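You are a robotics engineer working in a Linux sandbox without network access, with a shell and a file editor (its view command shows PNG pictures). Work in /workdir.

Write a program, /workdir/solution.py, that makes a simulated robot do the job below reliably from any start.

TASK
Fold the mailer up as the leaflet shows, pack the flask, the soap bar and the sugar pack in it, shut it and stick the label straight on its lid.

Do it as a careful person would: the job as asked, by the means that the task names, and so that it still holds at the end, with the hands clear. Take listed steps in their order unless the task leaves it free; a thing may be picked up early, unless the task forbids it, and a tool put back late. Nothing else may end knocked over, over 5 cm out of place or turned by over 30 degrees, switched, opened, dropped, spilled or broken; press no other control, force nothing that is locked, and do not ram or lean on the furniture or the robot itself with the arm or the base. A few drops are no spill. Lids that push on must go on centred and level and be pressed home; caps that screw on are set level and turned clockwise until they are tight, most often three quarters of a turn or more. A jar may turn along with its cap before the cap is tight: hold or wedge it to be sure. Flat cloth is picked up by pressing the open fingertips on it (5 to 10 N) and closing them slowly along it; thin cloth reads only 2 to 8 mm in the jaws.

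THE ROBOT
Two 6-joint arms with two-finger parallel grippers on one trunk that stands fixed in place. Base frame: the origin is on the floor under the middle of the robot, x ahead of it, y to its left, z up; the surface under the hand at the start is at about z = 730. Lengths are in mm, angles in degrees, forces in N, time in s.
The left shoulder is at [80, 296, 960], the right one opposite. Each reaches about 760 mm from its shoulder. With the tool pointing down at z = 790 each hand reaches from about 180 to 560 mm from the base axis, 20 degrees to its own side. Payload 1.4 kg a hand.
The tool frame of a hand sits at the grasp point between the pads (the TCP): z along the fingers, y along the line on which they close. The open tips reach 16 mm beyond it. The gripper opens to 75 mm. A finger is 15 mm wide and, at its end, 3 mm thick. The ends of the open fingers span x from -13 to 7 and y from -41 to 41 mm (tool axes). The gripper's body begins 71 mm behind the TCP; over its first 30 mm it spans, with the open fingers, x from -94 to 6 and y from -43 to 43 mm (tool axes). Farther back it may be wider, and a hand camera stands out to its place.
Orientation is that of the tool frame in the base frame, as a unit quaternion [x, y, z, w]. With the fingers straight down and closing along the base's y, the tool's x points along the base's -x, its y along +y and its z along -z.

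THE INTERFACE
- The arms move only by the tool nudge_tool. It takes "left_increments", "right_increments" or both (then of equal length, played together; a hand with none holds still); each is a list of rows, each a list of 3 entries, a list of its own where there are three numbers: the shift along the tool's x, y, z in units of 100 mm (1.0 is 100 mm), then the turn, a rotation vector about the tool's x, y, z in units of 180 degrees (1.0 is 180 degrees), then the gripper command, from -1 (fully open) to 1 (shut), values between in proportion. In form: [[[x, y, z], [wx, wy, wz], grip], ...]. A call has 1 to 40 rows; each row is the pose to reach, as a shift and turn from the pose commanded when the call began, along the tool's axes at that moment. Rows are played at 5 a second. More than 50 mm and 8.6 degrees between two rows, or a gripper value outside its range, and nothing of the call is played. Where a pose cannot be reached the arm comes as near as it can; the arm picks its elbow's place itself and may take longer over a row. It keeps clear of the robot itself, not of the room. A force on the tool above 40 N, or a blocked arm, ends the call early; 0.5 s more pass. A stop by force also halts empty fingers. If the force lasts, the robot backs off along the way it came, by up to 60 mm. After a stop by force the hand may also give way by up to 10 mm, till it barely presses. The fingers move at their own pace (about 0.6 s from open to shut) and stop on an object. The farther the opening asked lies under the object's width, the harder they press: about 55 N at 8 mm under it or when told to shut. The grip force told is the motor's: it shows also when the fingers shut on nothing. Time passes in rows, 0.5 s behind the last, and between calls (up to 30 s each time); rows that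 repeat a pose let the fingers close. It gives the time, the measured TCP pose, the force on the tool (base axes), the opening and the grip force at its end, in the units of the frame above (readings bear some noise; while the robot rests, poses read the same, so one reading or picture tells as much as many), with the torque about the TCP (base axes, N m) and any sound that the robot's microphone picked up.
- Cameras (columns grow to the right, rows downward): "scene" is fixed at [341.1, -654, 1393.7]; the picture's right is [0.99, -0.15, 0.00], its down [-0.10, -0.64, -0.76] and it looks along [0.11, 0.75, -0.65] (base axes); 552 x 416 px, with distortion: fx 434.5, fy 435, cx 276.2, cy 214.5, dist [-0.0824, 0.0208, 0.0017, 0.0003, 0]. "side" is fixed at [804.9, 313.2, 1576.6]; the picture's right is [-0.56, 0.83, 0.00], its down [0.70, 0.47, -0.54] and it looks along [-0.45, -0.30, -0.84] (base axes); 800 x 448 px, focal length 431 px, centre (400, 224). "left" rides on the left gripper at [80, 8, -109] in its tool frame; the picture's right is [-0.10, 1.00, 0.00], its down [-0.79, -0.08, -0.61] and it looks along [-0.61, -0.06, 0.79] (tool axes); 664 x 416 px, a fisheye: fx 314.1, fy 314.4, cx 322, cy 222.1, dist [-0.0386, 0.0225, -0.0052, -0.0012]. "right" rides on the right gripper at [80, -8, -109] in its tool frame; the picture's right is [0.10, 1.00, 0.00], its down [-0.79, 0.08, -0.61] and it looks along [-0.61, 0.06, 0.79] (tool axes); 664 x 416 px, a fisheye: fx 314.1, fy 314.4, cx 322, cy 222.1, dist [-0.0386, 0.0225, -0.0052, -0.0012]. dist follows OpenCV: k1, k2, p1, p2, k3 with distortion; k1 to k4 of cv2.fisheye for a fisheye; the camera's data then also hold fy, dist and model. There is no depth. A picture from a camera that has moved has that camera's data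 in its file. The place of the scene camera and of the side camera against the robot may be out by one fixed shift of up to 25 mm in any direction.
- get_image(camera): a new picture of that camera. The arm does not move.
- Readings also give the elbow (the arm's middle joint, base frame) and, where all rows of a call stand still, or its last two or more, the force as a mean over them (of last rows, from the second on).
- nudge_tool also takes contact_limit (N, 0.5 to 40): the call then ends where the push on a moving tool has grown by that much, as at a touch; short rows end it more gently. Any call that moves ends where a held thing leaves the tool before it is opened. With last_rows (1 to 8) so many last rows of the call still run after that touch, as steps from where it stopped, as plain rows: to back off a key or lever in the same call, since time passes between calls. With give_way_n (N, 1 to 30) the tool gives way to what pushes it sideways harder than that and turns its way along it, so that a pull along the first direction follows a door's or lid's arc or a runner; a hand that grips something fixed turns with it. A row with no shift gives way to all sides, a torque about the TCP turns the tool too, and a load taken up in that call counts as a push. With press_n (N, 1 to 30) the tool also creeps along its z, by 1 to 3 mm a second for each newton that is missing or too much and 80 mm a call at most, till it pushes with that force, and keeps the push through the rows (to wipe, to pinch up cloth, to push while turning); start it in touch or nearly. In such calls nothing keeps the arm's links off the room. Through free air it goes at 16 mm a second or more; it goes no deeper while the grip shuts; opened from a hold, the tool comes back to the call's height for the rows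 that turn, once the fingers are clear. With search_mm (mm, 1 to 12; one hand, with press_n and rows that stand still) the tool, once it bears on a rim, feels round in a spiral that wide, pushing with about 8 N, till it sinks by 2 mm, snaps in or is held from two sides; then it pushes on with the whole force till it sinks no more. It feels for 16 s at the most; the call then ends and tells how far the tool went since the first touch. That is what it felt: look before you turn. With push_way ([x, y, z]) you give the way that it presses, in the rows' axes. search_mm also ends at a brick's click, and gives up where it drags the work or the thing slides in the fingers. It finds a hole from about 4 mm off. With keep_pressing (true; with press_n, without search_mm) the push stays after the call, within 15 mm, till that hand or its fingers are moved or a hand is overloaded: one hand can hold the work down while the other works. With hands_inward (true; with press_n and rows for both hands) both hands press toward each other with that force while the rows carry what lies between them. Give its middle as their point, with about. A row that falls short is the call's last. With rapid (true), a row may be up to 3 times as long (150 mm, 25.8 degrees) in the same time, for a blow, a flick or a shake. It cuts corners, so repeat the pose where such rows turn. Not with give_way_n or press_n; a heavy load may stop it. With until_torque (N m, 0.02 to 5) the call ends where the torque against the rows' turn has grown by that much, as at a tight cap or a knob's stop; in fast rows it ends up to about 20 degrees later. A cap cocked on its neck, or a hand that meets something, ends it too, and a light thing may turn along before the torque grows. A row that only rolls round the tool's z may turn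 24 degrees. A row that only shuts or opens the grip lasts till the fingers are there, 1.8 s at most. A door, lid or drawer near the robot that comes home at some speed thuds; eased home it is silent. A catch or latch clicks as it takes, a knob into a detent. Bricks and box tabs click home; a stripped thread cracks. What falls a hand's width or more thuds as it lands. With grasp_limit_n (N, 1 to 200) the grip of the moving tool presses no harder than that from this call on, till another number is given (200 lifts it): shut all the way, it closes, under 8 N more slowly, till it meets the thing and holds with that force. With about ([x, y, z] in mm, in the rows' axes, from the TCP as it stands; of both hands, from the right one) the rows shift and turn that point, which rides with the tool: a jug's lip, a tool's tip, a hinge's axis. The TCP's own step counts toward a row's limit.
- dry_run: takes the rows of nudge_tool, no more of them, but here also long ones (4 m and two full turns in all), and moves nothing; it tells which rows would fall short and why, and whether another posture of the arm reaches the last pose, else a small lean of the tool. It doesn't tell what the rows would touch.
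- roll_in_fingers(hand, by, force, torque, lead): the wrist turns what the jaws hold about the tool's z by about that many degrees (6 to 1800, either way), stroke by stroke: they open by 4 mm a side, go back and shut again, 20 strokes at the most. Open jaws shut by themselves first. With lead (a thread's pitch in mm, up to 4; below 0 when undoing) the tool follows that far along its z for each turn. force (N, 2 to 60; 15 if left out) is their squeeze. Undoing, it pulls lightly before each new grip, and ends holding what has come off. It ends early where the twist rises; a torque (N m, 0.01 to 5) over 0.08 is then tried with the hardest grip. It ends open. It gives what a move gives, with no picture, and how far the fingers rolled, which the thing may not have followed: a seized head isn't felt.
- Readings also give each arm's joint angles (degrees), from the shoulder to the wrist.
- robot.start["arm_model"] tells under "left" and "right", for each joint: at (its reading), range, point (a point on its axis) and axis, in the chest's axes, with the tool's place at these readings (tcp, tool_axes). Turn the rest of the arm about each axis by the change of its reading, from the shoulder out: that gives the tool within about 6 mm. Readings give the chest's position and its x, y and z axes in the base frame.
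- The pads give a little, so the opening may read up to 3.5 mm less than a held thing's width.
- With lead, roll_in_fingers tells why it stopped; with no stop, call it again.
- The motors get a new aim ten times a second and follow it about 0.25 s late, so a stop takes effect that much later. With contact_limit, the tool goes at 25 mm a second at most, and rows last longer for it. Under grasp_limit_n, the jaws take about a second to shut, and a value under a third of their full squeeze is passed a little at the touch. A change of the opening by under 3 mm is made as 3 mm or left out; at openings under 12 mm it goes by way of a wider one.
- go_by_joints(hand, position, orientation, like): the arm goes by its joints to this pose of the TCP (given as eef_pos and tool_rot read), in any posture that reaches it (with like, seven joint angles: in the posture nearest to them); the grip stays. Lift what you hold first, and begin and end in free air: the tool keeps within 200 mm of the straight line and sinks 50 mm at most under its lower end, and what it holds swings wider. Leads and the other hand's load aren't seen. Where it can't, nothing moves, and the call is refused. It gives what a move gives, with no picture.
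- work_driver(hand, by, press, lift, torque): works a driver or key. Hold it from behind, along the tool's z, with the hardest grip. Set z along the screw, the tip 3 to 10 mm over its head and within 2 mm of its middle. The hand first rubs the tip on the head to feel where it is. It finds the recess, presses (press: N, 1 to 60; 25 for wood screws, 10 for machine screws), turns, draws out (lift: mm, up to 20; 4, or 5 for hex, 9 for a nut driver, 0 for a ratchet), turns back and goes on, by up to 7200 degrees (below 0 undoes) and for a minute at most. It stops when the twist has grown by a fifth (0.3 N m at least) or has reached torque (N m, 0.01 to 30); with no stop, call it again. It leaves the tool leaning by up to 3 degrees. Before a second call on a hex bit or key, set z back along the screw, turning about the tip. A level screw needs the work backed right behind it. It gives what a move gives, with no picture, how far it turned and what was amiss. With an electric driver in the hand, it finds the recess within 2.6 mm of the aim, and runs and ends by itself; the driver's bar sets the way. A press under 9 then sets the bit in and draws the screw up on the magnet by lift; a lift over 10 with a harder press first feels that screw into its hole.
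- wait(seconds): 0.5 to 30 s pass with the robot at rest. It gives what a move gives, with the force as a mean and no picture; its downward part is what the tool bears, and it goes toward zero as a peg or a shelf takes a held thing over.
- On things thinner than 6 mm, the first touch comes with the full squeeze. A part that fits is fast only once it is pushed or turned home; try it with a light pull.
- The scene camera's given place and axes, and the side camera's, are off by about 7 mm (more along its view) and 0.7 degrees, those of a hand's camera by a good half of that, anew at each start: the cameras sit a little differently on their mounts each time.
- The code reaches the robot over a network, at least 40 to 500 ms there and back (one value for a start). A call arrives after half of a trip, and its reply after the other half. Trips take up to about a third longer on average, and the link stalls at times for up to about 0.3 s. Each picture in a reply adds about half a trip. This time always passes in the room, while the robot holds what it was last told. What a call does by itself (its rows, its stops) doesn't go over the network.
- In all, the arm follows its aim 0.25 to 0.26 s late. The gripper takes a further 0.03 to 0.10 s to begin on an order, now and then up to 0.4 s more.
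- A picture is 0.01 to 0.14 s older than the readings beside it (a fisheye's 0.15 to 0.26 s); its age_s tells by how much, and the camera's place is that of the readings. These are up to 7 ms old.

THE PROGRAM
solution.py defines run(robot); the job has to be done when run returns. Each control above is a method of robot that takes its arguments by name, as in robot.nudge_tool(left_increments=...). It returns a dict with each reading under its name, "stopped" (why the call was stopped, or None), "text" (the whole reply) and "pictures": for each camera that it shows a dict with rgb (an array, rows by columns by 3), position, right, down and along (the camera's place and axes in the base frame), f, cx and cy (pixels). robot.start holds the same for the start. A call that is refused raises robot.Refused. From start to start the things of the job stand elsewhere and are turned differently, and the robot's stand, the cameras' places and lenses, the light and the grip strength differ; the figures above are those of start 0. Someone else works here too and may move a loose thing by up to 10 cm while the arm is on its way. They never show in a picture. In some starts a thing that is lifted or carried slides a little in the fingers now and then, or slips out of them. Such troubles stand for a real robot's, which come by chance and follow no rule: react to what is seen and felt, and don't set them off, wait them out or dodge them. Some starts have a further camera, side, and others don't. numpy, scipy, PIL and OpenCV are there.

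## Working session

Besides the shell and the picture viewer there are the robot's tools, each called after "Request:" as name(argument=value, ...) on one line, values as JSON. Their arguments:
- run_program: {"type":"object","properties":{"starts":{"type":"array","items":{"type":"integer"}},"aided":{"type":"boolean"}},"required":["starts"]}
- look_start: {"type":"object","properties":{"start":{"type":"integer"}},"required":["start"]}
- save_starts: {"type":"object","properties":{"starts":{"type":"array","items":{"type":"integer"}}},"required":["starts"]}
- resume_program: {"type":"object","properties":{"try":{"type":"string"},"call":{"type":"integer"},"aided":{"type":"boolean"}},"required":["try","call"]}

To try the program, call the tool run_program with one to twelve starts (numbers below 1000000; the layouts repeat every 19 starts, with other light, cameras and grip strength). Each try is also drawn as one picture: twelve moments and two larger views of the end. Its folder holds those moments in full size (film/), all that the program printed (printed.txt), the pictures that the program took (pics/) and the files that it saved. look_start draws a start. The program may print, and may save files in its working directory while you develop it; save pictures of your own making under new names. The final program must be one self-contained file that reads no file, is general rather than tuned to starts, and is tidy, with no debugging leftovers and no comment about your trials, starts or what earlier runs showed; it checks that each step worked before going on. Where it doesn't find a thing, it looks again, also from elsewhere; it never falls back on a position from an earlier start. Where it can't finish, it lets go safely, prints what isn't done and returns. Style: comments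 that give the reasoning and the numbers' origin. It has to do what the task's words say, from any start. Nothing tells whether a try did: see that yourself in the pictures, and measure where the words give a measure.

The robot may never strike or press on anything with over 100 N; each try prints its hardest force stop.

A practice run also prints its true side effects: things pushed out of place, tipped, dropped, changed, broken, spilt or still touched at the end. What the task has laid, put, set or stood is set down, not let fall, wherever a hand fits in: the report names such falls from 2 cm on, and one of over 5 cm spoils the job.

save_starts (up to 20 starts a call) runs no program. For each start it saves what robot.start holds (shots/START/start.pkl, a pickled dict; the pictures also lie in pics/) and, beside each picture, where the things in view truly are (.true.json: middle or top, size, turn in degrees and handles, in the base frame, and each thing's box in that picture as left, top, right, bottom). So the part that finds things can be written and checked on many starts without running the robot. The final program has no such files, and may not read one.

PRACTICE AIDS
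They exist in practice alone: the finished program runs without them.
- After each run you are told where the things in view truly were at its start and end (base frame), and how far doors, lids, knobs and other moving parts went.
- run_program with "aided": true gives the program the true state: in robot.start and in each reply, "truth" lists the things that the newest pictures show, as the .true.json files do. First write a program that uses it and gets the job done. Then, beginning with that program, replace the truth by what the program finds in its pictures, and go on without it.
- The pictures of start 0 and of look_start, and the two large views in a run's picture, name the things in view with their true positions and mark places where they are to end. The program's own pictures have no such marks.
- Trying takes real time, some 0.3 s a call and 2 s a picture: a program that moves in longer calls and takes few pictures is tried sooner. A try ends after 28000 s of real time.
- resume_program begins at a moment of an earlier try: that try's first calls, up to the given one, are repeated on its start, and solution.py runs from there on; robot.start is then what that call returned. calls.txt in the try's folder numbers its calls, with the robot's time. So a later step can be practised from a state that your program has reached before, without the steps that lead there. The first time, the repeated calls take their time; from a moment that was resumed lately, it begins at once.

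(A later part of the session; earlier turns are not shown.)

```bash
cd /workdir; cat src/fold.py
```

```text
# ---------------------------------------------------------------- folding

SIDES = {'left': -1, 'right': 1}        # the sign of the mailer's X
# A side's angles (outer wall, top strip, inner wall, front ear, back ear) when it is rolled, and when it has sprung open again.
ROLLED = (89.6, 80.4, 98.9, 89.5, 89.5)
SPRUNG = (52, 48, 66, 99, 92)


def side_angles(side, angles):
    return dict(zip([f'{side} {part}' for part in ('outer', 'top', 'inner', 'front ear', 'back ear')], angles))


def sprung(peak):
    """The angle at which a crease comes to rest after it has been folded this far (measured on this card)."""
    return max(0.62 * (peak - 14), 0)


class Folder(Bot):
    """The steps that fold the blank."""

    def at(self, p, R, point=TIP):
        """The hand's pose with this point of the tool at p; p and R are in the mailer's frame."""
        return self.tracker.M @ pose(p, R) @ pose(-np.asarray(point, float))

    def dwell(self):
        """A crease takes its full set in about ten seconds."""
        self.read(self.robot.wait(seconds=12))

    def against(self, name, angles, spot, R):
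        """The pose in which the shut fingers just touch a panel's outer face, their tips at this spot of it."""
        P = panel_poses(self.tracker.M, {**self.tracker.angles, **angles})[name]
        T = pose(apply(P, [*spot, 0]), self.tracker.M[:3, :3] @ R) @ pose(-TIP)
        points = apply(inv(P) @ T, both(FINGER, 0))
        return pose(-points[inside(PANELS[name].outline, points), 2].max() * P[:3, 2]) @ T

    # ------------------------------------------------------------ one hand folds a panel that lies on the table

    def prise_pose(self, name, along, way, pitch, behind, tilt, opening, height=2):
        """The inner fingertip on the parent panel, `behind` the crease, with the hand tilted about it."""
        panel = PANELS[name]
        R = upright(np.degrees(np.arctan2(*way * panel.axis[1::-1])), pitch, way * tilt)
        tip = [5 if pitch else 0, -np.sign(R[:, 1] @ panel.out) * opening / 2, 16]
        return self.at(panel.at * [1, 1, 0] - behind * panel.out + along * panel.axis + height * UP, R, tip), tip

    def prise_plan(self, name, peak, tilt, tighter=0):
        """Where the inner finger stands, and the steps of one pass: tilt, jaw opening there, and how much less is asked."""
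        panel, rest = PANELS[name], max(self.tracker.angles[name], 0)
        length = ((panel.outline - panel.at[:2]) @ panel.out[:2]).max()
        # The jaws open 75 mm; 5 mm are left beside the edge. The panel stops where its edge meets the inner pad.
        behind = max(min(70 - length * cos(rest), length * cos(180 - peak + tilt) / cos(tilt) + 3), 7)
        peak = min(peak, 180 + tilt - np.degrees(np.arccos(behind * cos(tilt) / length)))
        shut = (CARD + behind * sin(peak)) / sin(180 - peak + tilt)
        edge, high = behind + length * cos(rest), length * sin(rest)
        # Under about 36 degrees to the jaws' line the edge sticks to the pad and is lifted by the tilt alone;
        # beyond that it slides up the pad as the jaws close.
        if rest > 36:
            # The tilt comes before the closing: near the crease the outer tip would need so much force that the inner one slid.
            wide = behind * cos(tilt) + np.sqrt(max((0.7 * length) ** 2 - (behind * sin(tilt)) ** 2, 0))
            steps = [(0, min(edge, behind + 14), 0), (tilt, wide, 0), (tilt, shut, 0)]
        else:
            rise = min(high + behind * sin(tilt), length)
            slant = np.degrees(np.arcsin(rise / length))
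            # The squeeze makes the inner finger slide. It must not get past the crease, or the whole blank is lifted.
            squeeze = 18 if rest > 12 else behind - 1 + tighter
            steps = [(0 if rest > 8 else -3, edge, min(squeeze, 18)), (tilt, behind * cos(tilt) + length * cos(slant) - 2, min(squeeze, 14))]
            if slant > 38 and peak > tilt + slant:
                steps.append((tilt, shut, 0))
            else:
                peak = tilt + slant
        return behind, steps, peak

    # Tilt and pitch of the hand, and the best rating that they get: with less of either it takes more passes.
    PRISES = {(45, 30): 1, (38, 30): 0.45, (38, 15): 0.35, (30, 30): 0.3, (30, 15): 0.2, (30, 0): 0.1}

    def prise_options(self, name):
        middle = (PANELS[name].outline @ PANELS[name].axis[:2]).mean()
        alongs = {'front': (55, -55, 85, -85, 28, -28), 'left inner': (0, 8, -8), 'right inner': (0, 8, -8)}
        return [(hand, along, way, pitch, tilt) for tilt, pitch in self.PRISES
                for hand in (HANDS[::-1] if 'right' in name else HANDS)
                for along in alongs.get(name, [np.sign(middle) * 86]) for way in (1, -1)]

    def rate_prise(self, name, peak, card, hand, along, way, pitch, tilt):
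        worth = self.PRISES[tilt, pitch]
        if worth <= self.to_beat:
            return worth
        behind, steps, _ = self.prise_plan(name, peak, tilt)
        keys = []
        for angle, width, height in ((0, 75, 2), (*steps[-1][:2], 2), (0, 75, 80)):
            T, tip = self.prise_pose(name, along, way, pitch, behind, angle, width, height)
            keys.append((T, width, tip if height == 2 else None))
        return min(worth, self.rate(hand, keys, cards=[card] * 3))

    def prise(self, name, peak, tighter=0, outwards=0):
        """One pass: press the parent panel with one fingertip and bring the panel up with the other finger."""
        card = self.card({name: 0})
        hand, along, way, pitch, tilt = self.choose(
            self.prise_options(name), lambda *option: self.rate_prise(name, peak, card, *option), f'the {name} panel')
        behind, steps, peak = self.prise_plan(name, peak, tilt, tighter)
        press = PRESS * (1.4 if name == 'front' and self.tracker.angles[name] < 12 else 1)      # a long crease, not yet broken

        def place(*state):
            return self.prise_pose(name, along, way, pitch, behind - outwards, *state)

        self.park(other(hand))
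        self.approach(hand, lambda: place(0, 75, 80)[0], 75)
        T, tip = place(steps[0][0], 75)
        self.creep(hand, T, 36 * UP)
        self.go(hand, T, push=press, point=tip)
        for k, (angle, width, squeeze) in enumerate(steps):
            T, tip = place(angle, width)
            self.go(hand, T, opening=[width - squeeze], push=press, point=tip, grasp_limit_n=14,
                    speed=10 if squeeze and k else 5, hold=1 if k else 5)
        self.dwell()
        T, tip = place(tilt / 2, 75)
        self.go(hand, place(tilt, max(width, 50))[0], T, opening=[max(width, 50), 75], push=PRESS / 2, point=tip, speed=8, hold=0)
        self.go(hand, place(10, 75, 10)[0], place(0, 75, 80)[0])
        self.look(hand, moved=8, changed={name: sprung(peak)})

    def fold_flat(self, name, least, peak):
        """Fold a panel, pass by pass, till it stays at the least angle or more. After a pass in vain
        the jaws close further or less far, and the fingers stand further out or in (mm)."""
        variants = [(0, 0), (3, 2), (-2, 0), (5, -3), (1, 4), (12, 0)]
        for _ in range(12):
            before = self.tracker.angles[name]
            if before >= least:
                return
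            self.prise(name, peak, *variants[0])
            if self.tracker.angles[name] < max(before + 3, 5):
                variants.append(variants.pop(0))
            elif self.tracker.angles[name] > 12:
                variants.sort(key=any)
        raise Failure(f'the {name} panel does not stay up')

    # ------------------------------------------------------------ pinching a panel that stands

    def pinch_pose(self, name, spot, heading, flip, angles=None):
        """The pads on this spot of a panel, with the fingers pointing along this heading in the flat blank.
        Flip (1 or -1) picks the side of the camera."""
        P = panel_poses(self.tracker.M, {**self.tracker.angles, **(angles or {})})[name]
        y, z = np.array([0, 0, flip]), np.array([cos(heading), sin(heading), 0])
        return P @ pose([*spot, CARD / 2], np.array([np.cross(y, z), y, z]).T) @ pose([0, 0, -8])

    def pinch(self, hand, place, opening=40, force=55, back=65, aside=0, push=None):
        """Close the jaws on card at the pose that place() gives once the hand has had a look.
        For card that leans, they come in this far aside, along the mailer's X."""
        self.approach(hand, lambda: place() @ pose([0, 0, -back]), opening)
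        T = place()
        self.creep(hand, pose(aside * self.tracker.M[:3, 0]) @ T, -50 * T[:3, 2])
        if push is not None:
            self.go(hand, T, push=push / 3)
        self.go(hand, T, opening=[0], grasp_limit_n=force, speed=10, hold=4, push=push)
        self.check_hold(hand)

    def check_hold(self, hand):
        self.check(self.arms[hand].width > 1, f'the {hand} hand has no hold on the card')

    def let_go(self, hand, opening=35, back=65, up=0):
        T = self.here(hand)
        if self.arms[hand].push.any():
            self.go(hand, T)
        self.go(hand, T, opening=[opening], speed=10)
        self.go(hand, pose(up * UP) @ T @ pose([0, 0, -back]))

    def hold_front(self, holders, places, move=np.eye(4), card_then=None):
        """Hold the front wall, and by it the mailer, with one of these hands, so far towards its own end.
        The hold has to fit after the given move as well. Returns the hand."""
        def place(hand, X, pitch):
            s = SIDES[hand]
            return self.pinch_pose('front', (s * X, -104), 90 + s * pitch, -s, {'front': max(self.tracker.angles['front'], 83)})

        def rating(*option):
            T = place(*option)
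            return self.rate(option[0], [(T, 40), (T @ pose([0, 0, -65]), 40), (move @ T, 20)], cards=[card, card, card_then])

        card = self.card()
        option = self.choose([(hand, X, pitch) for pitch in (34, 26, 18) for hand in holders for X in places], rating, 'the front wall')
        self.park(other(option[0]))
        self.pinch(option[0], lambda: place(*option))
        return option[0]

    def set_front(self):
        """Turn the front wall in a pinch till its ears meet the side panels. It then stays at 82 degrees or more;
        at less, its ears would later hold the top strips up."""
        def swing(angle):
            A, B = [panel_poses(self.tracker.M, {'front': front})['front'] for front in (max(self.tracker.angles['front'], 83), angle)]
            return B @ inv(A)

        hand = self.hold_front(HANDS, (-25, 5, -55, 35), swing(145), self.card({'front': 145}))
        path = [swing(angle) @ self.here(hand) for angle in (85, 100, 115, 130, 145)]
        self.go(hand, *path, speed=8, push=-4 * UP)
        self.dwell()
        self.check_hold(hand)
        self.go(hand, *path[-2::-1], speed=8)
        self.let_go(hand)
        self.look(hand, moved=8, changed={'front': 84}, spread=2)

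    def hold_ear(self, move):
        """Hold the blank by a back ear that stands, in a way that fits after the move as well. Returns the hand."""
        card = self.card()

        def place(hand, side, slant, flip):
            s = SIDES[side]
            return self.pinch_pose(side + ' back ear', (s * 136, 86), 90 + s * (90 + slant), flip * s)

        def rating(*option):
            T = place(*option)
            return self.rate(option[0], [(A @ T @ pose([0, 0, -back]), 40) for A in (np.eye(4), move) for back in (0, 65)],
                             cards=[card, card, None, None])

        options = [(hand, side, slant, flip) for flip in (1, -1) for slant in (0, -25, 25) for side in HANDS
                   for hand in (side, other(side)) if self.tracker.angles[side + ' back ear'] > 70]
        if not options:
            raise Failure('the flat blank offers no hold')
        option = self.choose(options, rating, 'a back ear')
        self.park(other(option[0]))
        self.pinch(option[0], lambda: place(*option))
        return option[0]

    def fold_front_ear(self, side):
        """The shut fingers sweep the ear round. The wall is held, or it would tip inwards and jam the ear on the floor."""
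        name, s = side + ' front ear', SIDES[side]

        def path(bearing, pitch, lean):
            R = rot('x', -lean) @ upright(-90 + s * bearing, pitch)
            return [self.against(name, {name: angle}, (s * 136, -98), R) for angle in (-25, 0, 25, 50, 75, 100, 125, 155, 185)]

        def rating(*option):
            poses = path(*option)
            return self.rate(side, [(T, 0) for T in poses[::2] + [pose(45 * UP) @ poses[0]]], self.posture(other(side)))

        option = self.choose([(bearing, pitch, lean) for lean in (0, 10) for pitch in (30, 15) for bearing in (90, 60, 120, 30)],
                             rating, f'the {name}')
        self.approach(side, lambda: pose(45 * UP) @ path(*option)[0], 0)
        poses = path(*option)
        self.go(side, poses[0], hold=0)
        self.go(side, *poses[1:], speed=8, hold=15)
        self.go(side, *poses[-2:1:-1], pose(50 * UP) @ poses[2], speed=12)
        self.look(side, moved=3, changed={name: sprung(173)}, spread=3)

    def swing_side(self, side, opening, start, *stops):
        """Pinch a side's inner wall and lead the side through these stops: the pads' distance from the flat blank's middle,
        and the angles of outer wall, top strip and inner wall. Start gives the first one from the angles at rest.
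        Tells whether the hand has got to all of them; the card can stand up like a strut and hold it off."""
        s = SIDES[side]

        def place(pitch, X, *angles):
            return self.pinch_pose(side + ' inner', (s * X, 0), 90 + s * (90 - pitch), s, side_angles(side, angles))

        def first():
            return start(*[self.tracker.angles[name] for name in side_angles(side, range(3))])

        def rating(pitch):
            T = place(pitch, *first())
            keys = [(T @ pose([0, 0, -80]), opening), (T, opening)] + [(place(pitch, *stop), 3) for stop in stops]
            return self.rate(side, keys, self.posture(other(side)))

        pitch, = self.choose([(10,), (18,), (25,), (0,), (34,)], rating, f'the {side} side')
        self.pinch(side, lambda: place(pitch, *first()), opening, 200, 80)
        last, missed = first(), 0
        for stop in stops:
            self.go(side, *[place(pitch, *row) for row in np.linspace(last, stop, 6)[1:]], speed=8, hold=8,
                    push=-8 * UP if stop[1] < 10 else None)
            last, missed = stop, max(missed, gap(self.arms[side].true_pose(), place(pitch, *stop))[0])
            if stop[2] > 90:
                self.dwell()
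        self.let_go(side, min(opening, 44), 80)
        return missed < 25

    def raise_side(self, side):
        """Swing a side up once, so that a finger can get under it."""
        self.swing_side(side, 36, lambda *rest: (210, *rest), (210, 95, 0, 5), (210, 45, 0, 10))
        self.look(side, moved=4, changed=side_angles(side, (37, 0, 38)), spread=3, otherwise=side_angles(side, (0, 0, 65)))
< truncated lines 275-300 >
...       self.let_go(other(hand), 25, 45, 25)
            M, now = self.tracker.M, self.tracker.angles['back']
            goal = site if hand == holder else M
            self.go(hand, *[between(M, goal, t) @ inv(M) @ place(*grip, now + t * (end - now)) for t in np.linspace(0, 1, 7)[1:]],
                    speed=8, push=-2 * UP)
            self.tracker.put(goal)
            self.look('scene', moved=10, changed={'back': end - 1, name: grip[1]}, spread=1.5)

    def side_pose(self, side, Y, Z, pitch):
        """The jaws astride the box's side, with their tips at this place."""
        return self.at([SIDES[side] * 100, Y, Z], upright(-90, pitch))

    def hold_back_ear(self, side):
        """Take over the back wall by this ear. The fingertips stand on the floor and keep the box from sliding."""
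        def rating(pitch):
            T = self.side_pose(side, 16, 6, pitch)
            return self.rate(side, [(T @ pose([0, 0, -90]), 36), (T, 36)], self.posture(other(side)), [self.card()] * 2)

        pitch, = self.choose([(35,), (30,), (25,)], rating, f'the {side} back ear', -1)
        self.pinch(side, lambda: self.side_pose(side, 16, 6, pitch), 36, back=90, aside=-6 * SIDES[side], push=-10 * UP)
        self.let_go(other(side), 30, 40, 40)

    def hold_side(self, side):
        """Hold the box down by a side that is rolled."""
        def rating(*option):
            T = self.side_pose(side, *option)
            return self.rate(side, [(T @ pose([0, 0, -65]), 36), (T, 36, TIP)], cards=[self.card()] * 2)

        option = self.choose([(5, 25, 30), (-5, 25, 20), (10, 30, 35)], rating, f'the rolled {side} side')
        self.park(other(side))
        self.pinch(side, lambda: self.side_pose(side, *option), 36)

    def draw_down(self, side, Y):
        """Take an ear's end higher up and push it down to the floor, which draws its wall upright."""
        (pitch,), _ = self.best([(35,), (30,), (25,), (20,), (15,)], lambda pitch: self.rate(
            side, [(self.side_pose(side, Y, 19, pitch), 26, TIP)], self.posture(other(side)), [self.card()]))
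        self.go(side, self.arms[side].true_pose())
        self.go(side, self.here(side), self.side_pose(side, Y, 26, pitch), opening=[26, 26], speed=8)
        self.go(side, self.here(side), opening=[0], speed=10, grasp_limit_n=25, hold=4)
        self.go(side, self.side_pose(side, Y, 19, pitch), push=-16 * UP, hold=6)

    # ------------------------------------------------------------ rolling a side

    # The two fingertips' way, as distance from the box's middle and height. The leading one stays on the middle of the
    # inner wall, leads it over the ears and folds it down; the other gets under the outer wall and pushes it upright.
    # They rise a little at the end, which keeps the tabs from jamming on the floor short of their slots.
    ROLL = (((183, 59), (215, 13)), ((128, 60), (160, 14)), ((118.5, 67.5), (146, 28)), ((108, 77), (134, 40)), ((87, 85), (117, 46)),
            ((71, 82), (101, 44)), ((61, 64), (102, 34)), ((66, 37), (106, 28)), ((85, 30), (106, 29)), ((99.9, 35), (100, 35)))

    def roll_path(self, side, pitch, Y):
        s, keys = SIDES[side], []
        for lead, trail in self.ROLL:
            across = np.subtract(trail, lead)
            lean = 90 - np.degrees(np.arctan2(across[0], -across[1]))
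            X, Z = lead + across / 2
            keys.append((self.at([s * X, Y, Z], upright(-90, pitch, -s * lean)), float(np.linalg.norm(across))))
        return keys

    def roll(self, side):
        def rating(*option):
            keys = self.roll_path(side, *option)
            return self.rate(side, [keys[k] for k in (1, 5, 7, 9)], self.posture(other(side)), [None] * 2 + [self.card({side + ' outer': 90})] * 2)

        option = self.choose([(30, -5), (20, -20), (35, 5)], rating, f'the {side} side', -1)
        self.approach(side, lambda: self.roll_path(side, *option)[0][0] @ pose([0, 0, -25]), 75)
        for T, opening in self.roll_path(side, *option):
            self.go(side, T, opening=[opening], speed=6, grasp_limit_n=200, hold=2 if opening > 5 else 5)
        for lower in (10, 18):
            if self.arms[side].width > 11.5:
                self.go(side, pose(-lower * UP) @ T, pose((12 - lower) * UP) @ T, opening=[26, 0], speed=4, hold=5)
        self.check(7.5 < self.arms[side].width < 18, f'the {side} inner wall has not come down')     # three layers of card
        self.tracker.loosen(2, side_angles(side, ROLLED), 1)

    def press_tabs(self, side, forces, clicks):
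        """Push down, harder step by step, till so many tabs have clicked."""
        T = self.here(side)
        try:
            for force in forces:
                if self.clicks < clicks:
                    self.go(side, T, push=-force * UP, hold=5)
            self.go(side, self.arms[side].true_pose())
        except Stopped:     # the arm can push no harder in this posture
            self.anchor(side)

    def seat(self, side, clicks):
        """Hold a rolled side just so loosely that the card can slide, and drag its tabs down."""
        self.go(side, self.here(side), opening=0, grasp_limit_n=13, hold=5)
        self.press_tabs(side, (8, 14, 19, 24), clicks)

    def press_home(self, side, X, clicks):
        """Press on a rolled side's ridge with the shut fingers, so far from the box's middle."""
        def place(lean, bearing, Z=66):
            return self.at([SIDES[side] * X, -4, Z], rot('x', lean) @ upright(bearing))

        def rating(*option):
            return self.rate(side, [(place(*option), 0, TIP), (place(*option, 110), 0)], self.posture(other(side)), [self.card()] * 2)

        option = self.choose([(lean, bearing + turn) for turn in (0, 30, -30) for lean in (8, 15, -8, -15) for bearing in (0, 180)],
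                             rating, f'the {side} ridge')
        self.approach(side, lambda: place(*option, 110), 0)
        self.creep(side, place(*option), 36 * UP)
        self.press_tabs(side, (8, 12, 16, 20, 25), clicks)
        self.go(side, place(*option, 110))

    def close_side(self, side, clicks):
        """Roll a side while the other hand holds the box, till so many tabs have clicked. An ear whose wall leans out by over
        6 degrees holds the top strip up; a holder that has the other side's ears then draws both walls upright."""
        def stays():
            self.look(side, moved=4, changed=side_angles(side, ROLLED), spread=1, otherwise=side_angles(side, SPRUNG))
            return self.tracker.angles[side + ' outer'] > 75

        holder = other(side)
        for _ in range(4):
            try:
                self.go(holder, self.here(holder), push=-10 * UP)
                self.roll(side)
                T = self.here(side)
                self.seat(side, clicks)
                if self.clicks < clicks and self.tracker.angles[holder + ' outer'] < 75:
                    self.go(side, self.here(side), T, T, opening=[14, 14, 0], speed=5, grasp_limit_n=30, hold=5)    # clamps the ears meanwhile
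                    for Y in (-16, 20):
                        self.draw_down(holder, Y)
                    self.seat(side, clicks)
            except Failure as trouble:
                print(f'Trouble with rolling the {side} side: {trouble}')
                self.anchor(side)
            self.let_go(side, 30, 40, 45)
            for X in (97, 93, 101):
                if self.clicks < clicks and stays():
                    self.press_home(side, X, clicks)
            if self.clicks >= clicks:
                self.tracker.fix({**side_angles(side, ROLLED), 'front': 89, 'back': 89})
                return self.park(side)
        raise Failure(f'the tabs of the {side} side do not click home')

    # ------------------------------------------------------------ the lid

    def lid_pose(self, spot, heading, flip, ahead=0):
        """As pinch_pose on the lid, but with the tips at the spot and the jaws' middle this far ahead of the card."""
        return self.pinch_pose('lid', spot, heading, flip) @ pose([0, flip * ahead, -8])

    def hold_lid(self, hand):
        """Pinch across a flat wing's crease, below the reach of the tuck flap."""
        s = SIDES[hand]

        def place(height, slope, flip):
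            return self.lid_pose((s * 74, height), 90 + s * (90 + slope), flip)

        def rating(*option):
            return self.rate(hand, [(place(*option) @ pose([0, 0, -85]), 40), (place(*option), 40)], cards=[self.card()] * 2)

        option = self.choose([(160, 25, s), (168, 25, -s), (160, 15, s), (168, 40, -s)], rating, 'the lid')
        self.park(other(hand))
        self.pinch(hand, lambda: place(*option), back=85)

    # The front fingertip's way over a flap: how far beyond the crease and ahead of the lid it is (mm),
    # and its push in these two directions (N). The creases take about 0.3 and 0.1 N m.
    TUCK = ((70, 30, 0, 0), (38, 30, 0, 0), (25, 36, 0, 0), (10, 39, -2, 0), (0, 40, -4.5, 0), (-5, 40, -5.5, 0))
    WING = ((72, -18, 0, 0), (40, -18, 0, 0), (35, 20, -1.3, 2.2), (20, 35, -2.2, 1.3), (0, 40, -2.5, 0), (-20, 35, -2.2, -1.3), (-38, 35, 0, 0))

    def fold_flap(self, hand, name, grips, way, peak=None):
        """One finger pushes a flap over and the jaws slide astride the fold; closing, they bring it to the peak angle.
        A grip is the place along the crease, and the fingers' heading and flip."""
        panel, width, depth = PANELS[name], 44, 38

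        def place(along, heading, flip, beyond, ahead, opening=width):
            slope = abs(np.tan(np.radians(heading))) if 'wing' in name else 0      # a wing is too narrow to be crossed aslant
            spot = panel.at + beyond * panel.out + (along + slope * beyond) * np.abs(panel.axis)
            return self.lid_pose(spot[:2], heading, flip, ahead - opening / 2)

        def rating(*grip):
            return self.rate(hand, [(place(*grip, *way[k][:2]), width) for k in (0, 1, -1)], self.posture(other(hand)),
                             [self.card()] * 2 + [self.card({name: 140})])

        grip = self.choose(grips, rating, f'the {name}')
        self.approach(hand, lambda: place(*grip, *way[0][:2]), width)
        lid = panel_poses(self.tracker.M, self.tracker.angles)['lid'][:3, :3]
        for beyond, ahead, outwards, forwards in way[1:]:
            self.go(hand, place(*grip, beyond, ahead), speed=6, push=lid @ (outwards * panel.out + forwards * UP))
        if peak:
            shut = CARD + depth * np.tan(np.radians(180 - peak))
            self.go(hand, place(*grip, -depth, shut - CARD / 2, shut), opening=[shut], speed=5, grasp_limit_n=200, hold=4)
        self.dwell()
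        if peak:
            self.go(hand, place(*grip, -30, 65, 75), place(*grip, 25, 65, 75), opening=[75, 75], speed=8)
        else:
            self.go(hand, place(*grip, 20, 38), place(*grip, 60, 34), speed=8)

    def turn_tuck(self, hand):
        """A push from behind would move the soft arms sooner than this long crease, so the flap is first turned in a pinch."""
        s = SIDES[hand]

        def place(pitch, angle):
            return self.pinch_pose('tuck', (s * 50, 275), -90 - s * pitch, s, {'tuck': angle})

        def rating(pitch):
            return self.rate(hand, [(place(pitch, 0) @ pose([0, 0, -65]), 40), (place(pitch, 80), 3)], self.posture(other(hand)))

        pitch, = self.choose([(55,), (45,), (35,)], rating, 'the tuck flap')
        self.pinch(hand, lambda: place(pitch, self.tracker.angles['tuck']))
        self.go(hand, *[place(pitch, angle) for angle in np.linspace(self.tracker.angles['tuck'], 80, 5)[1:]], speed=8)
        self.dwell()
        self.go(hand, place(pitch, 62), place(pitch, 46), speed=8)
        self.let_go(hand)
        self.look(hand, moved=4, changed={'tuck': 46})

    def fold_tuck(self, hand):
        s = SIDES[hand]
        self.fold_flap(hand, 'tuck', [(s * 50, -90 - s * pitch, s) for pitch in (40, 50, 60)], self.TUCK)
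        self.look(hand, moved=4, changed={'tuck': 64, 'lid': 0}, spread=4)

    def fold_wing(self, side):
        s = SIDES[side]
        self.fold_flap(side, side + ' wing', [(Y, 90 + s * (90 + slope), flip * s) for Y, slope, flip in
                                              ((170, 10, 1), (175, 20, 1), (180, 18, -1))], self.WING, 162)
        self.look(side, moved=4, changed={side + ' wing': 97, 'lid': 0}, spread=2, otherwise={side + ' wing': 12})

    # The angles of lid and tuck flap, the hand's lean towards the front, its opening, and its push to the back and upwards (N).
    NIP = ((12, 64, 0, 54, -0.7, -1), (23, 72, 0, 54, -0.3, -1.8), (24, 86, -4, 54, 1.2, -3.4), (21, 98, -8, 54, 2, -4.6),
           (18, 110, -12, 54, 2.7, -6), (18, 112, -12, 40, 2.7, -6))
    SHUT = ((20, 112, -12, 40, 0.8, -3.5), (32, 112, -2, 40, 1, -3), (45, 112, 11, 40, 1.1, -2.6), (58, 112, 24, 40, 1.2, -2.4),
            (68, 112, 32, 40, 1.2, -2.2))

    def shut(self, hand):
        """Only the tuck flap's spring keeps the lid shut, so it is folded no further than it must be to pass the front wall.
        One fingertip pushes it down, the jaws nip the fold, and so they lead it into the box."""
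        s = SIDES[hand]

        def place(pitch, lid, tuck, lean, opening):
            R = rot('x', lean) @ upright(-90 + s * 90, pitch)
            tip = [5, -np.sign(R[1, 1]) * opening / 2, 16]
            flap = panel_poses(np.eye(4), {'back': 90, 'lid': lid, 'tuck': tuck})['tuck']
            return self.at(apply(flap, [0, PANELS['tuck'].at[1] + 36, 0]), R, tip), opening, tip

        def first(pitch):
            return place(pitch, self.tracker.angles['lid'], self.tracker.angles['tuck'], 0, 54)[0]

        def rating(pitch):
            return self.rate(hand, [(pose(30 * UP) @ first(pitch), 54)] + [place(pitch, *step[:4])[:2] for step in self.SHUT[::2]])

        pitch, = self.choose([(20,), (30,), (40,), (50,)], rating, 'the lid')
        self.approach(hand, lambda: pose(30 * UP) @ first(pitch), 54)
        self.creep(hand, first(pitch), 30 * UP)
        for *state, back, up in self.NIP + self.SHUT:
            T, opening, tip = place(pitch, *state)
            self.go(hand, T, opening=[opening], speed=6, push=self.tracker.M[:3, :3] @ [0, back, up], point=tip, grasp_limit_n=200)
        for angle, lean, opening, force in ((70, 30, 60, 2.5), (73, -10, 60, 3), (90, -10, 60, 5), (90, -10, 60, 10)):
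            R = rot('x', lean) @ upright(-90 + s * 90, pitch)
            tip = [5, np.sign(R[1, 1]) * opening / 2, 16]
            lid = panel_poses(np.eye(4), {'back': 90, 'lid': angle})['lid']
            self.go(hand, self.at(apply(lid, [0, PANELS['tuck'].at[1] - 34, 0]), R, tip), opening=[opening], speed=6, push=-force * UP, point=tip)
        self.dwell()
        self.go(hand, self.here(hand))
        self.go(hand, pose(90 * UP) @ self.here(hand))
        self.look(hand, 'scene', moved=8, changed={'lid': 91, 'tuck': 88}, spread=2, otherwise={'lid': 50, 'tuck': 70})
```

```bash
cd /workdir; cat src/job.py; cat src/dev.py
```

```text
# ---------------------------------------------------------------- the job

def descend(cost, starts):
    """Go downhill on a grid from the best of the starts; returns the cost and the point that is reached.
    cost(point, limit) need not count beyond the limit."""
    best, least, tried = None, np.inf, set()

    def improves(point):
        nonlocal best, least
        value = least if point in tried else cost(point, least)
        tried.add(point)
        if value >= least:
            return False
        best, least = point, value
        return True

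    for start in starts:
        improves(start)
    ways = sorted(np.array(list(np.ndindex(3, 3, 3))) - 1, key=np.linalg.norm)
    for size in (4, 2, 1):
        # Steps along one axis come first; slanting ones only where much is still amiss.
        while any(improves(tuple(best + size * way)) for way in ways if np.abs(way).sum() == 1 or least > 0.7):
            pass
    return least, best


class Job(Packer):
    """The stages of the job. Each first brings the mailer to a site, then does what is still to do, and checks it."""

    def lacks(self, crease, least):
        return self.tracker.angles[crease] < least

    def require(self, crease, least):
        self.check(not self.lacks(crease, least), f'the {crease} panel stands at {self.tracker.angles[crease]:.0f} degrees, not {least} or more')

    def find_things(self):
        self.survey(list(LOOKS))
        self.aside = max(self.aside, *[abs(self.things[name].T[1, 3]) + 70 for name in ITEMS])
        self.find_leaflet()
        self.locate('label')

    def raise_panel(self, site, name, least, peak):
        if self.lacks(name, least):
            self.shift(site)
            self.fold_flat(name, least, peak)

    def raise_first_ear(self):
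        """Till an ear stands there is no hold to move the blank by, so the one comes first that lies better."""
        def ease(name):
            return self.best(self.prise_options(name), lambda *option: self.rate_prise(name, 178, card, *option))[1]

        self.clear_way([self.tracker.M])
        card = self.card()
        self.fold_flat(max([side + ' back ear' for side in HANDS], key=ease), 90, 178)

    def straighten_front(self, site):
        self.shift(site)
        self.set_front()
        self.require('front', 76)

    def crease_end(self, site, side):
        self.shift(site)
        holder = self.hold_front([other(side)], [72])
        for _ in range(2):
            if self.lacks(side + ' front ear', 85):
                self.fold_front_ear(side)
        self.require(side + ' front ear', 80)
        if self.lacks(side + ' outer', 15):
            self.raise_side(side)
        self.require(side + ' outer', 15)
        for _ in range(2):
            if self.lacks(side + ' top', 30):
                self.break_top(side)
        self.require(side + ' top', 30)
        self.let_go(holder)

    def fold_body(self, site):
        """Raise the back wall, which does not stand by itself, and roll the left side over the ears."""
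        if self.lacks('left outer', 75):
            self.clear_way([site])
            # While the lid lies flat, the leaflet may keep the blank short of its site.
            self.shift(max((pose([-back, 0, 0]) @ site for back in range(0, 100, 5)), key=lambda M: min(self.clearance(M), 8)))
            self.park('left')
            self.raise_back('left', site)
        if self.clicks < 2:
            self.hold_back_ear('right')
            self.close_side('left', 2)
            self.let_go('right', 30, 40, 50)
            self.look('right', moved=4, changed={'right outer': 18, 'right inner': 25}, spread=5)

    def fold_right_side(self, site):
        if self.clicks < 4:
            self.shift(site)
            self.hold_side('left')
            self.close_side('right', 4)
            self.let_go('left', 30)
        for hand in HANDS:
            self.park(hand)
        self.look('scene', moved=3, changed={'lid': 0}, spread=2)

    def load(self, site, name):
        if name in self.things:
            self.shift(site)
            self.pack(name)

    def fold_flaps(self, site):
        self.shift(site)
        if self.lacks('tuck', 55) or self.lacks('right wing', 88):
            self.hold_lid('left')
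            if self.lacks('tuck', 35):
                self.turn_tuck('right')
            if self.lacks('tuck', 55):
                self.fold_tuck('right')
            if self.lacks('right wing', 88):
                self.fold_wing('right')
            self.let_go('left', 35, 85)
        self.require('tuck', 55)
        self.require('right wing', 88)

    def fold_left_wing(self, site):
        if self.lacks('left wing', 88):
            self.shift(site)
            self.hold_front(['right'], [45, 60])
            self.go('right', self.here('right'), push=-6 * UP)
            self.fold_wing('left')
            self.let_go('right')
        self.require('left wing', 88)

    def close(self, site):
        if self.lacks('lid', 85):
            self.shift(site)
            self.park('right')
            self.shut('left')
        self.require('lid', 85)
        self.choose_label_grip()        # the shut box cannot be shifted, so its site has to suit the label too

    def put_label_on(self):
        if not self.held:
            self.take_label()
        _, hand, grip = self.held
        self.lay_label(hand, grip)
        self.find_label(hand)

    def stick_label(self):
        hand = nearer(self.tracker.M)
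        self.press_label(self.find_label(hand))
        askew = wrap(2 * yaw(inv(self.find_label(hand)) @ self.tracker.M)) / 2      # its two ends look much alike
        self.check(abs(askew) < 10, f'the label lies {askew:.0f} degrees askew')

    # ------------------------------------------------------------ choosing the site

    def best_site(self, stage, *args):
        """The mailer's pose at which a stage has room, found by rehearsing it. Moving it or an item costs a little too."""
        def site(step):
            return pose(M[:3, 3] + [10 * step[0], 10 * step[1], 0], rot('z', yaw(M) + 3 * step[2]))

        def cost(step, limit):
            area = self.work_area([site(step)])
            items = sum(np.clip(1 - self.things[name].distance(area).min() / 35, 0, 0.3) for name in ITEMS if name in self.things)
            rehearsal = Rehearsal(self, limit)
            rehearsal.want = 0.4 * items + 0.1 * any(step) + 0.012 * np.linalg.norm(step) + (site(step)[1, 3] / 250) ** 4
            with contextlib.suppress(Outdone):
                getattr(rehearsal, stage)(site(step), *args)
            return rehearsal.want

        def seeds(turn):
            return [tuple(np.rint([(x - M[0, 3]) / 10, (y - M[1, 3]) / 10, wrap(turn - yaw(M)) / 3]).astype(int))
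                    for x in (360, 330, 300) for y in (0, M[1, 3], 90, -90)]

        # The arms work best square to the mailer, with its middle about 360 mm ahead. On a crowded table the search begins anew.
        M, found = self.tracker.M, []
        for starts in (seeds(-90) + [(0, 0, 0)], seeds(-90), seeds(-62), seeds(-118)):
            found.append(descend(cost, starts))
            if min(found)[0] < 2:
                break
        return site(min(found)[1])

    # ------------------------------------------------------------ from stage to stage

    def withdraw(self):
        """Set down a carried item, let go of the card and take both hands away."""
        for hand, arm in self.arms.items():
            if arm.adrift:
                self.anchor(hand)
            if len(arm.load):
                self.put_back()
            if self.spare(self.posture(hand), card=self.card()) < 0:
                with contextlib.suppress(Failure):
                    self.let_go(hand, min(arm.width + 28, 75), 80)
        for hand in HANDS:
            self.park(hand)

    def review(self):
        """After a mishap, look at the mailer from both sides. Till a side is locked, the back wall sinks when it is let go."""
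        sunk = {'back': 38, **side_angles('left', SPRUNG)} if self.clicks < 2 and not self.lacks('back', 45) else None
        for hand, otherwise in zip(HANDS, (sunk, None)):
            self.peer(hand, self.tracker.M[:3, 3], 300, (30, 45))
            self.look(hand, 'scene', moved=15, changed=self.tracker.loose, spread=5, otherwise=otherwise)

    def perform(self, stage, *args):
        if stage in AT_A_SITE:
            args = self.best_site(stage, *args), *args
        getattr(self, stage)(*args)

    def attempt(self, what, stage, *args):
        """Do a stage; after a failure get clear, look again and take it up anew. Tells whether it is done."""
        for again in range(4):
            self.margin = Job.margin + 10 * again
            try:
                if again:
                    self.withdraw()
                    if self.things:
                        self.review()
                self.perform(stage, *args)
                return True
            except (Failure, self.robot.Refused) as trouble:
                print(f'Trouble with {what}: {trouble}')
        return False


class Outdone(Exception):
    """A better site is known than the one that is being rehearsed."""


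class Rehearsal(Job):
    """Goes through a stage on the model alone, and adds up how short of room its steps are."""

    def __init__(self, job, limit):
        self.arms, self.tracker, self.clicks = copy.deepcopy((job.arms, job.tracker, job.clicks))
        self.things = {name: thing for name, thing in job.things.items() if name not in ITEMS}
        self.hands = {name: nearer(thing.T) for name, thing in job.things.items()}
        self.want, self.limit = 0, limit

    def note(self, score):
        self.want += max(0.55 - score, 0) ** 2 + 6 * max(-0.1 - score, 0)
        if self.want > self.limit:
            raise Outdone

    def choose(self, options, rating, what, least=None):
        option, score = self.best(options, rating)
        self.note(score)
        return option

    def go(self, hand, *path, opening=None, push=None, point=TIP, **_):
        arm = self.arms[hand]
        arm.goal = arm.q = arm.solve(path[-1], 0)
        arm.told = arm.goal if push is None else arm.goal + arm.give(arm.goal, push, point)
        if opening is not None:
            arm.opening = arm.width = np.ravel(opening)[-1]
        self.note(0.45 + min(self.spare(self.posture(hand), touching=True) / 15, arm.leeway(arm.goal) / 10))

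    def travel(self, hand, T, opening=None):
        self.go(hand, T, opening=opening)

    def creep(self, hand, T, back):
        self.go(hand, T)

    def look(self, *names, changed=None, **_):
        self.tracker.loosen(0, changed or {})

    def check(self, condition, trouble):
        pass

    def dwell(self):
        pass

    def clear_way(self, sites):
        pass

    def sweep(self, site):
        return [site]

    def shift(self, site):
        self.note(self.clearance(site) / 6 - 0.8)
        super().shift(site)
        self.tracker.put(site)

    def press_tabs(self, side, forces, clicks):
        self.go(side, self.here(side), push=-14 * UP)

    def draw_down(self, side, Y):
        pass

    def press_home(self, side, X, clicks):
        super().press_home(side, X, clicks)
        self.clicks = clicks

    def fold_flat(self, name, least, peak):
        for rest in (0, least - 12):
            self.look(changed={name: rest})
            self.prise(name, peak)

    def load(self, site, name):
        self.shift(site)
        self.choose(self.GRIPS, lambda *grip: self.rate_berth(self.hands[name], name, *grip), name)


STAGES = (('finding the mailer', 'find_mailer'),
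          ('finding the goods and the label', 'find_things'),
          ('creasing a back ear', 'raise_first_ear'),
          *[(f'creasing the {side} back ear', 'raise_panel', side + ' back ear', 90, 178) for side in HANDS],
          *[(f'creasing the {side} inner wall', 'raise_panel', side + ' inner', 60, 118) for side in HANDS],
          ('raising the front wall', 'raise_panel', 'front', 70, 150),
          ('setting the front wall upright', 'straighten_front'),
          *[(f'creasing the {side} end', 'crease_end', side) for side in HANDS],
          ('raising the back wall and rolling the left side', 'fold_body'),
          ('rolling the right side', 'fold_right_side'),
          *[(f'packing the {name}', 'load', name) for name in ITEMS],
          ('folding the tuck flap and the right wing', 'fold_flaps'),
          ('folding the left wing', 'fold_left_wing'),
          ('shutting the lid', 'close'),
          ('laying the label on the lid', 'put_label_on'),
          ('pressing the label down', 'stick_label'))
AT_A_SITE = ('raise_panel', 'straighten_front', 'crease_end', 'fold_body', 'fold_right_side', 'load', 'fold_flaps', 'fold_left_wing', 'close')


def run(robot):
    job, stages = Job(robot), list(STAGES)
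    while stages and job.attempt(*stages[0]):
        del stages[0]
    try:
        job.withdraw()
    except (Failure, robot.Refused) as trouble:
        print(f'The hands may not be clear: {trouble}')
    print('Not done: ' + '; '.join(what for what, *_ in stages) if stages else 'Done.')

import pickle, json, time, base64, zlib, traceback
np.set_printoptions(precision=2, suppress=True, linewidth=200)
class Dev:
    """development wrapper: logs all calls"""
    def __init__(s, robot):
        Dev.it = s; s.r = robot; s.start = robot.start; s.Refused = robot.Refused; s.n = N0; s.txt = open('log.txt', 'w'); s.bot = None; s.strict = False; s.verbose = False
        s.log = [('start', {}, robot.start, {})]; s.truth = {}; s.note(robot.start)
    def note(s, r):
        s.fresh = []
        for t in r.get('truth') or []:
            s.truth[t['name']] = t; s.fresh.append(t['name'])
        for n in list(s.fresh):
            w = 'mailer ' + n.split()[-2] + ' wall' if n.endswith(' ear') else None
            if w and w not in s.fresh and np.hypot(*s.truth[n]['axis'][:2]) < 0.5:
                a = s.truth[n]['axis']; y = np.radians(s.truth['mailer']['yaw']); out = np.array([-np.sin(y), np.cos(y)]) * (1 if 'back' in n else -1)
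                s.truth[w] = dict(now=float(np.degrees(np.arctan2(abs(a[2]), np.sign(a[2]) * out @ a[:2])))); s.fresh.append(w)
    def say(s, *a):
        s.txt.write(' '.join(map(str, (f'[{s.n}]', *a))) + '\n'); s.txt.flush()
    def angles(s):
        m = s.truth.get('mailer', {})
        return f"M{m.get('centre')} {m.get('yaw')} t{m.get('tilt')} " + ' '.join(f"{''.join(w[0] for w in n.split()[1:])}={s.truth[n]['now']:.1f}" for n in sorted(s.fresh) if abs(s.truth[n].get('now', 0)) > 0.25)
    def __getattr__(s, name):
        f = getattr(s.r, name)
        def call(**kw):
            r = f(**kw); s.n += 1; s.note(r)
            ex = {}
            if s.bot: ex = {h: dict(told=a.told.copy(), goal=a.goal.copy(), q=a.q.copy(), way=a.way.copy()) for h, a in s.bot.arms.items()}; ex['x'] = s.bot.tracker.x.copy()
            s.log.append((name, kw, r, ex))
            odd = [l for l in r['text'].split('\n') if l and not l.startswith(('time', 'left_', 'right_', 'chest', 'taken', 'stops so far')) and 'joints allow' not in l]
            if odd or r['stopped']: s.say('ODD', [o[:70] for o in odd])
            if s.strict and name != 'dry_run' and ('out of reach' in r['text'] or r['stopped'] and 'contact_limit' not in kw): raise RuntimeError('stop')
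            if r.get('time', 0) > globals().get('CAP', 1e9): raise RuntimeError('time cap')
            return r
        return call
    def state(s):
        b = s.bot
        def plain(o):
            if type(o).__module__ == Bot.__module__ and not isinstance(o, (Dev, Picture)):
                return ('OBJ', type(o).__name__, {k: plain(v) for k, v in o.__dict__.items() if k not in ('robot', 'reply', 'bot') and not (isinstance(o, Tracker) and k == 'arms')})
            if isinstance(o, dict): return {k: plain(v) for k, v in o.items()}
            if isinstance(o, (Picture, Dev)): return None
            return o
        return pickle.dumps((s.n, plain(b)))
    def mark(s, name):
        open(f'mark_{name}.pkl', 'wb').write(s.state()); s.say('MARK', name)
    def restore(s):
        def build(o):
            if isinstance(o, tuple) and len(o) == 3 and isinstance(o[0], str) and o[0] == 'OBJ':
                x = object.__new__(globals()[o[1]]); x.__dict__.update({k: build(v) for k, v in o[2].items()}); return x
            if isinstance(o, dict): return {k: build(v) for k, v in o.items()}
            return o
        b = build(pickle.loads(zlib.decompress(base64.b64decode(STATE)))[1]); b.tracker.arms = b.arms; b.robot = s; s.bot = b; b.reply = s.start
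        return b
    def save(s):
        def small(r):
            if not r.get('pictures'): return r
            return {**r, 'pictures': {k: {**p, 'rgb': cv2.imencode('.jpg', np.uint8(p['rgb'])[..., ::-1], [cv2.IMWRITE_JPEG_QUALITY, 93, cv2.IMWRITE_JPEG_SAMPLING_FACTOR, cv2.IMWRITE_JPEG_SAMPLING_FACTOR_444])[1].tobytes()} for k, p in r['pictures'].items()}}
        L = [(n, kw, small(r), {k: v.astype(np.float64)[np.triu_indices(len(v))] if k == 'P' else v for k, v in ex.items()}) for n, kw, r, ex in s.log]
        for k in range(0, len(L), 300): pickle.dump(L[k:k + 300], open(f'log{k // 300}.pkl', 'wb'))

def run(robot):
    d = Dev(robot)
    try:
        experiment(d)
    except Exception:
        t = [l[:150] for l in traceback.format_exc().split("\n") if l.strip(" ~^")]; d.say("\n".join(t[3:5] + t[-3:]))
    finally:
        d.save()
        if d.bot: d.mark('end')
```

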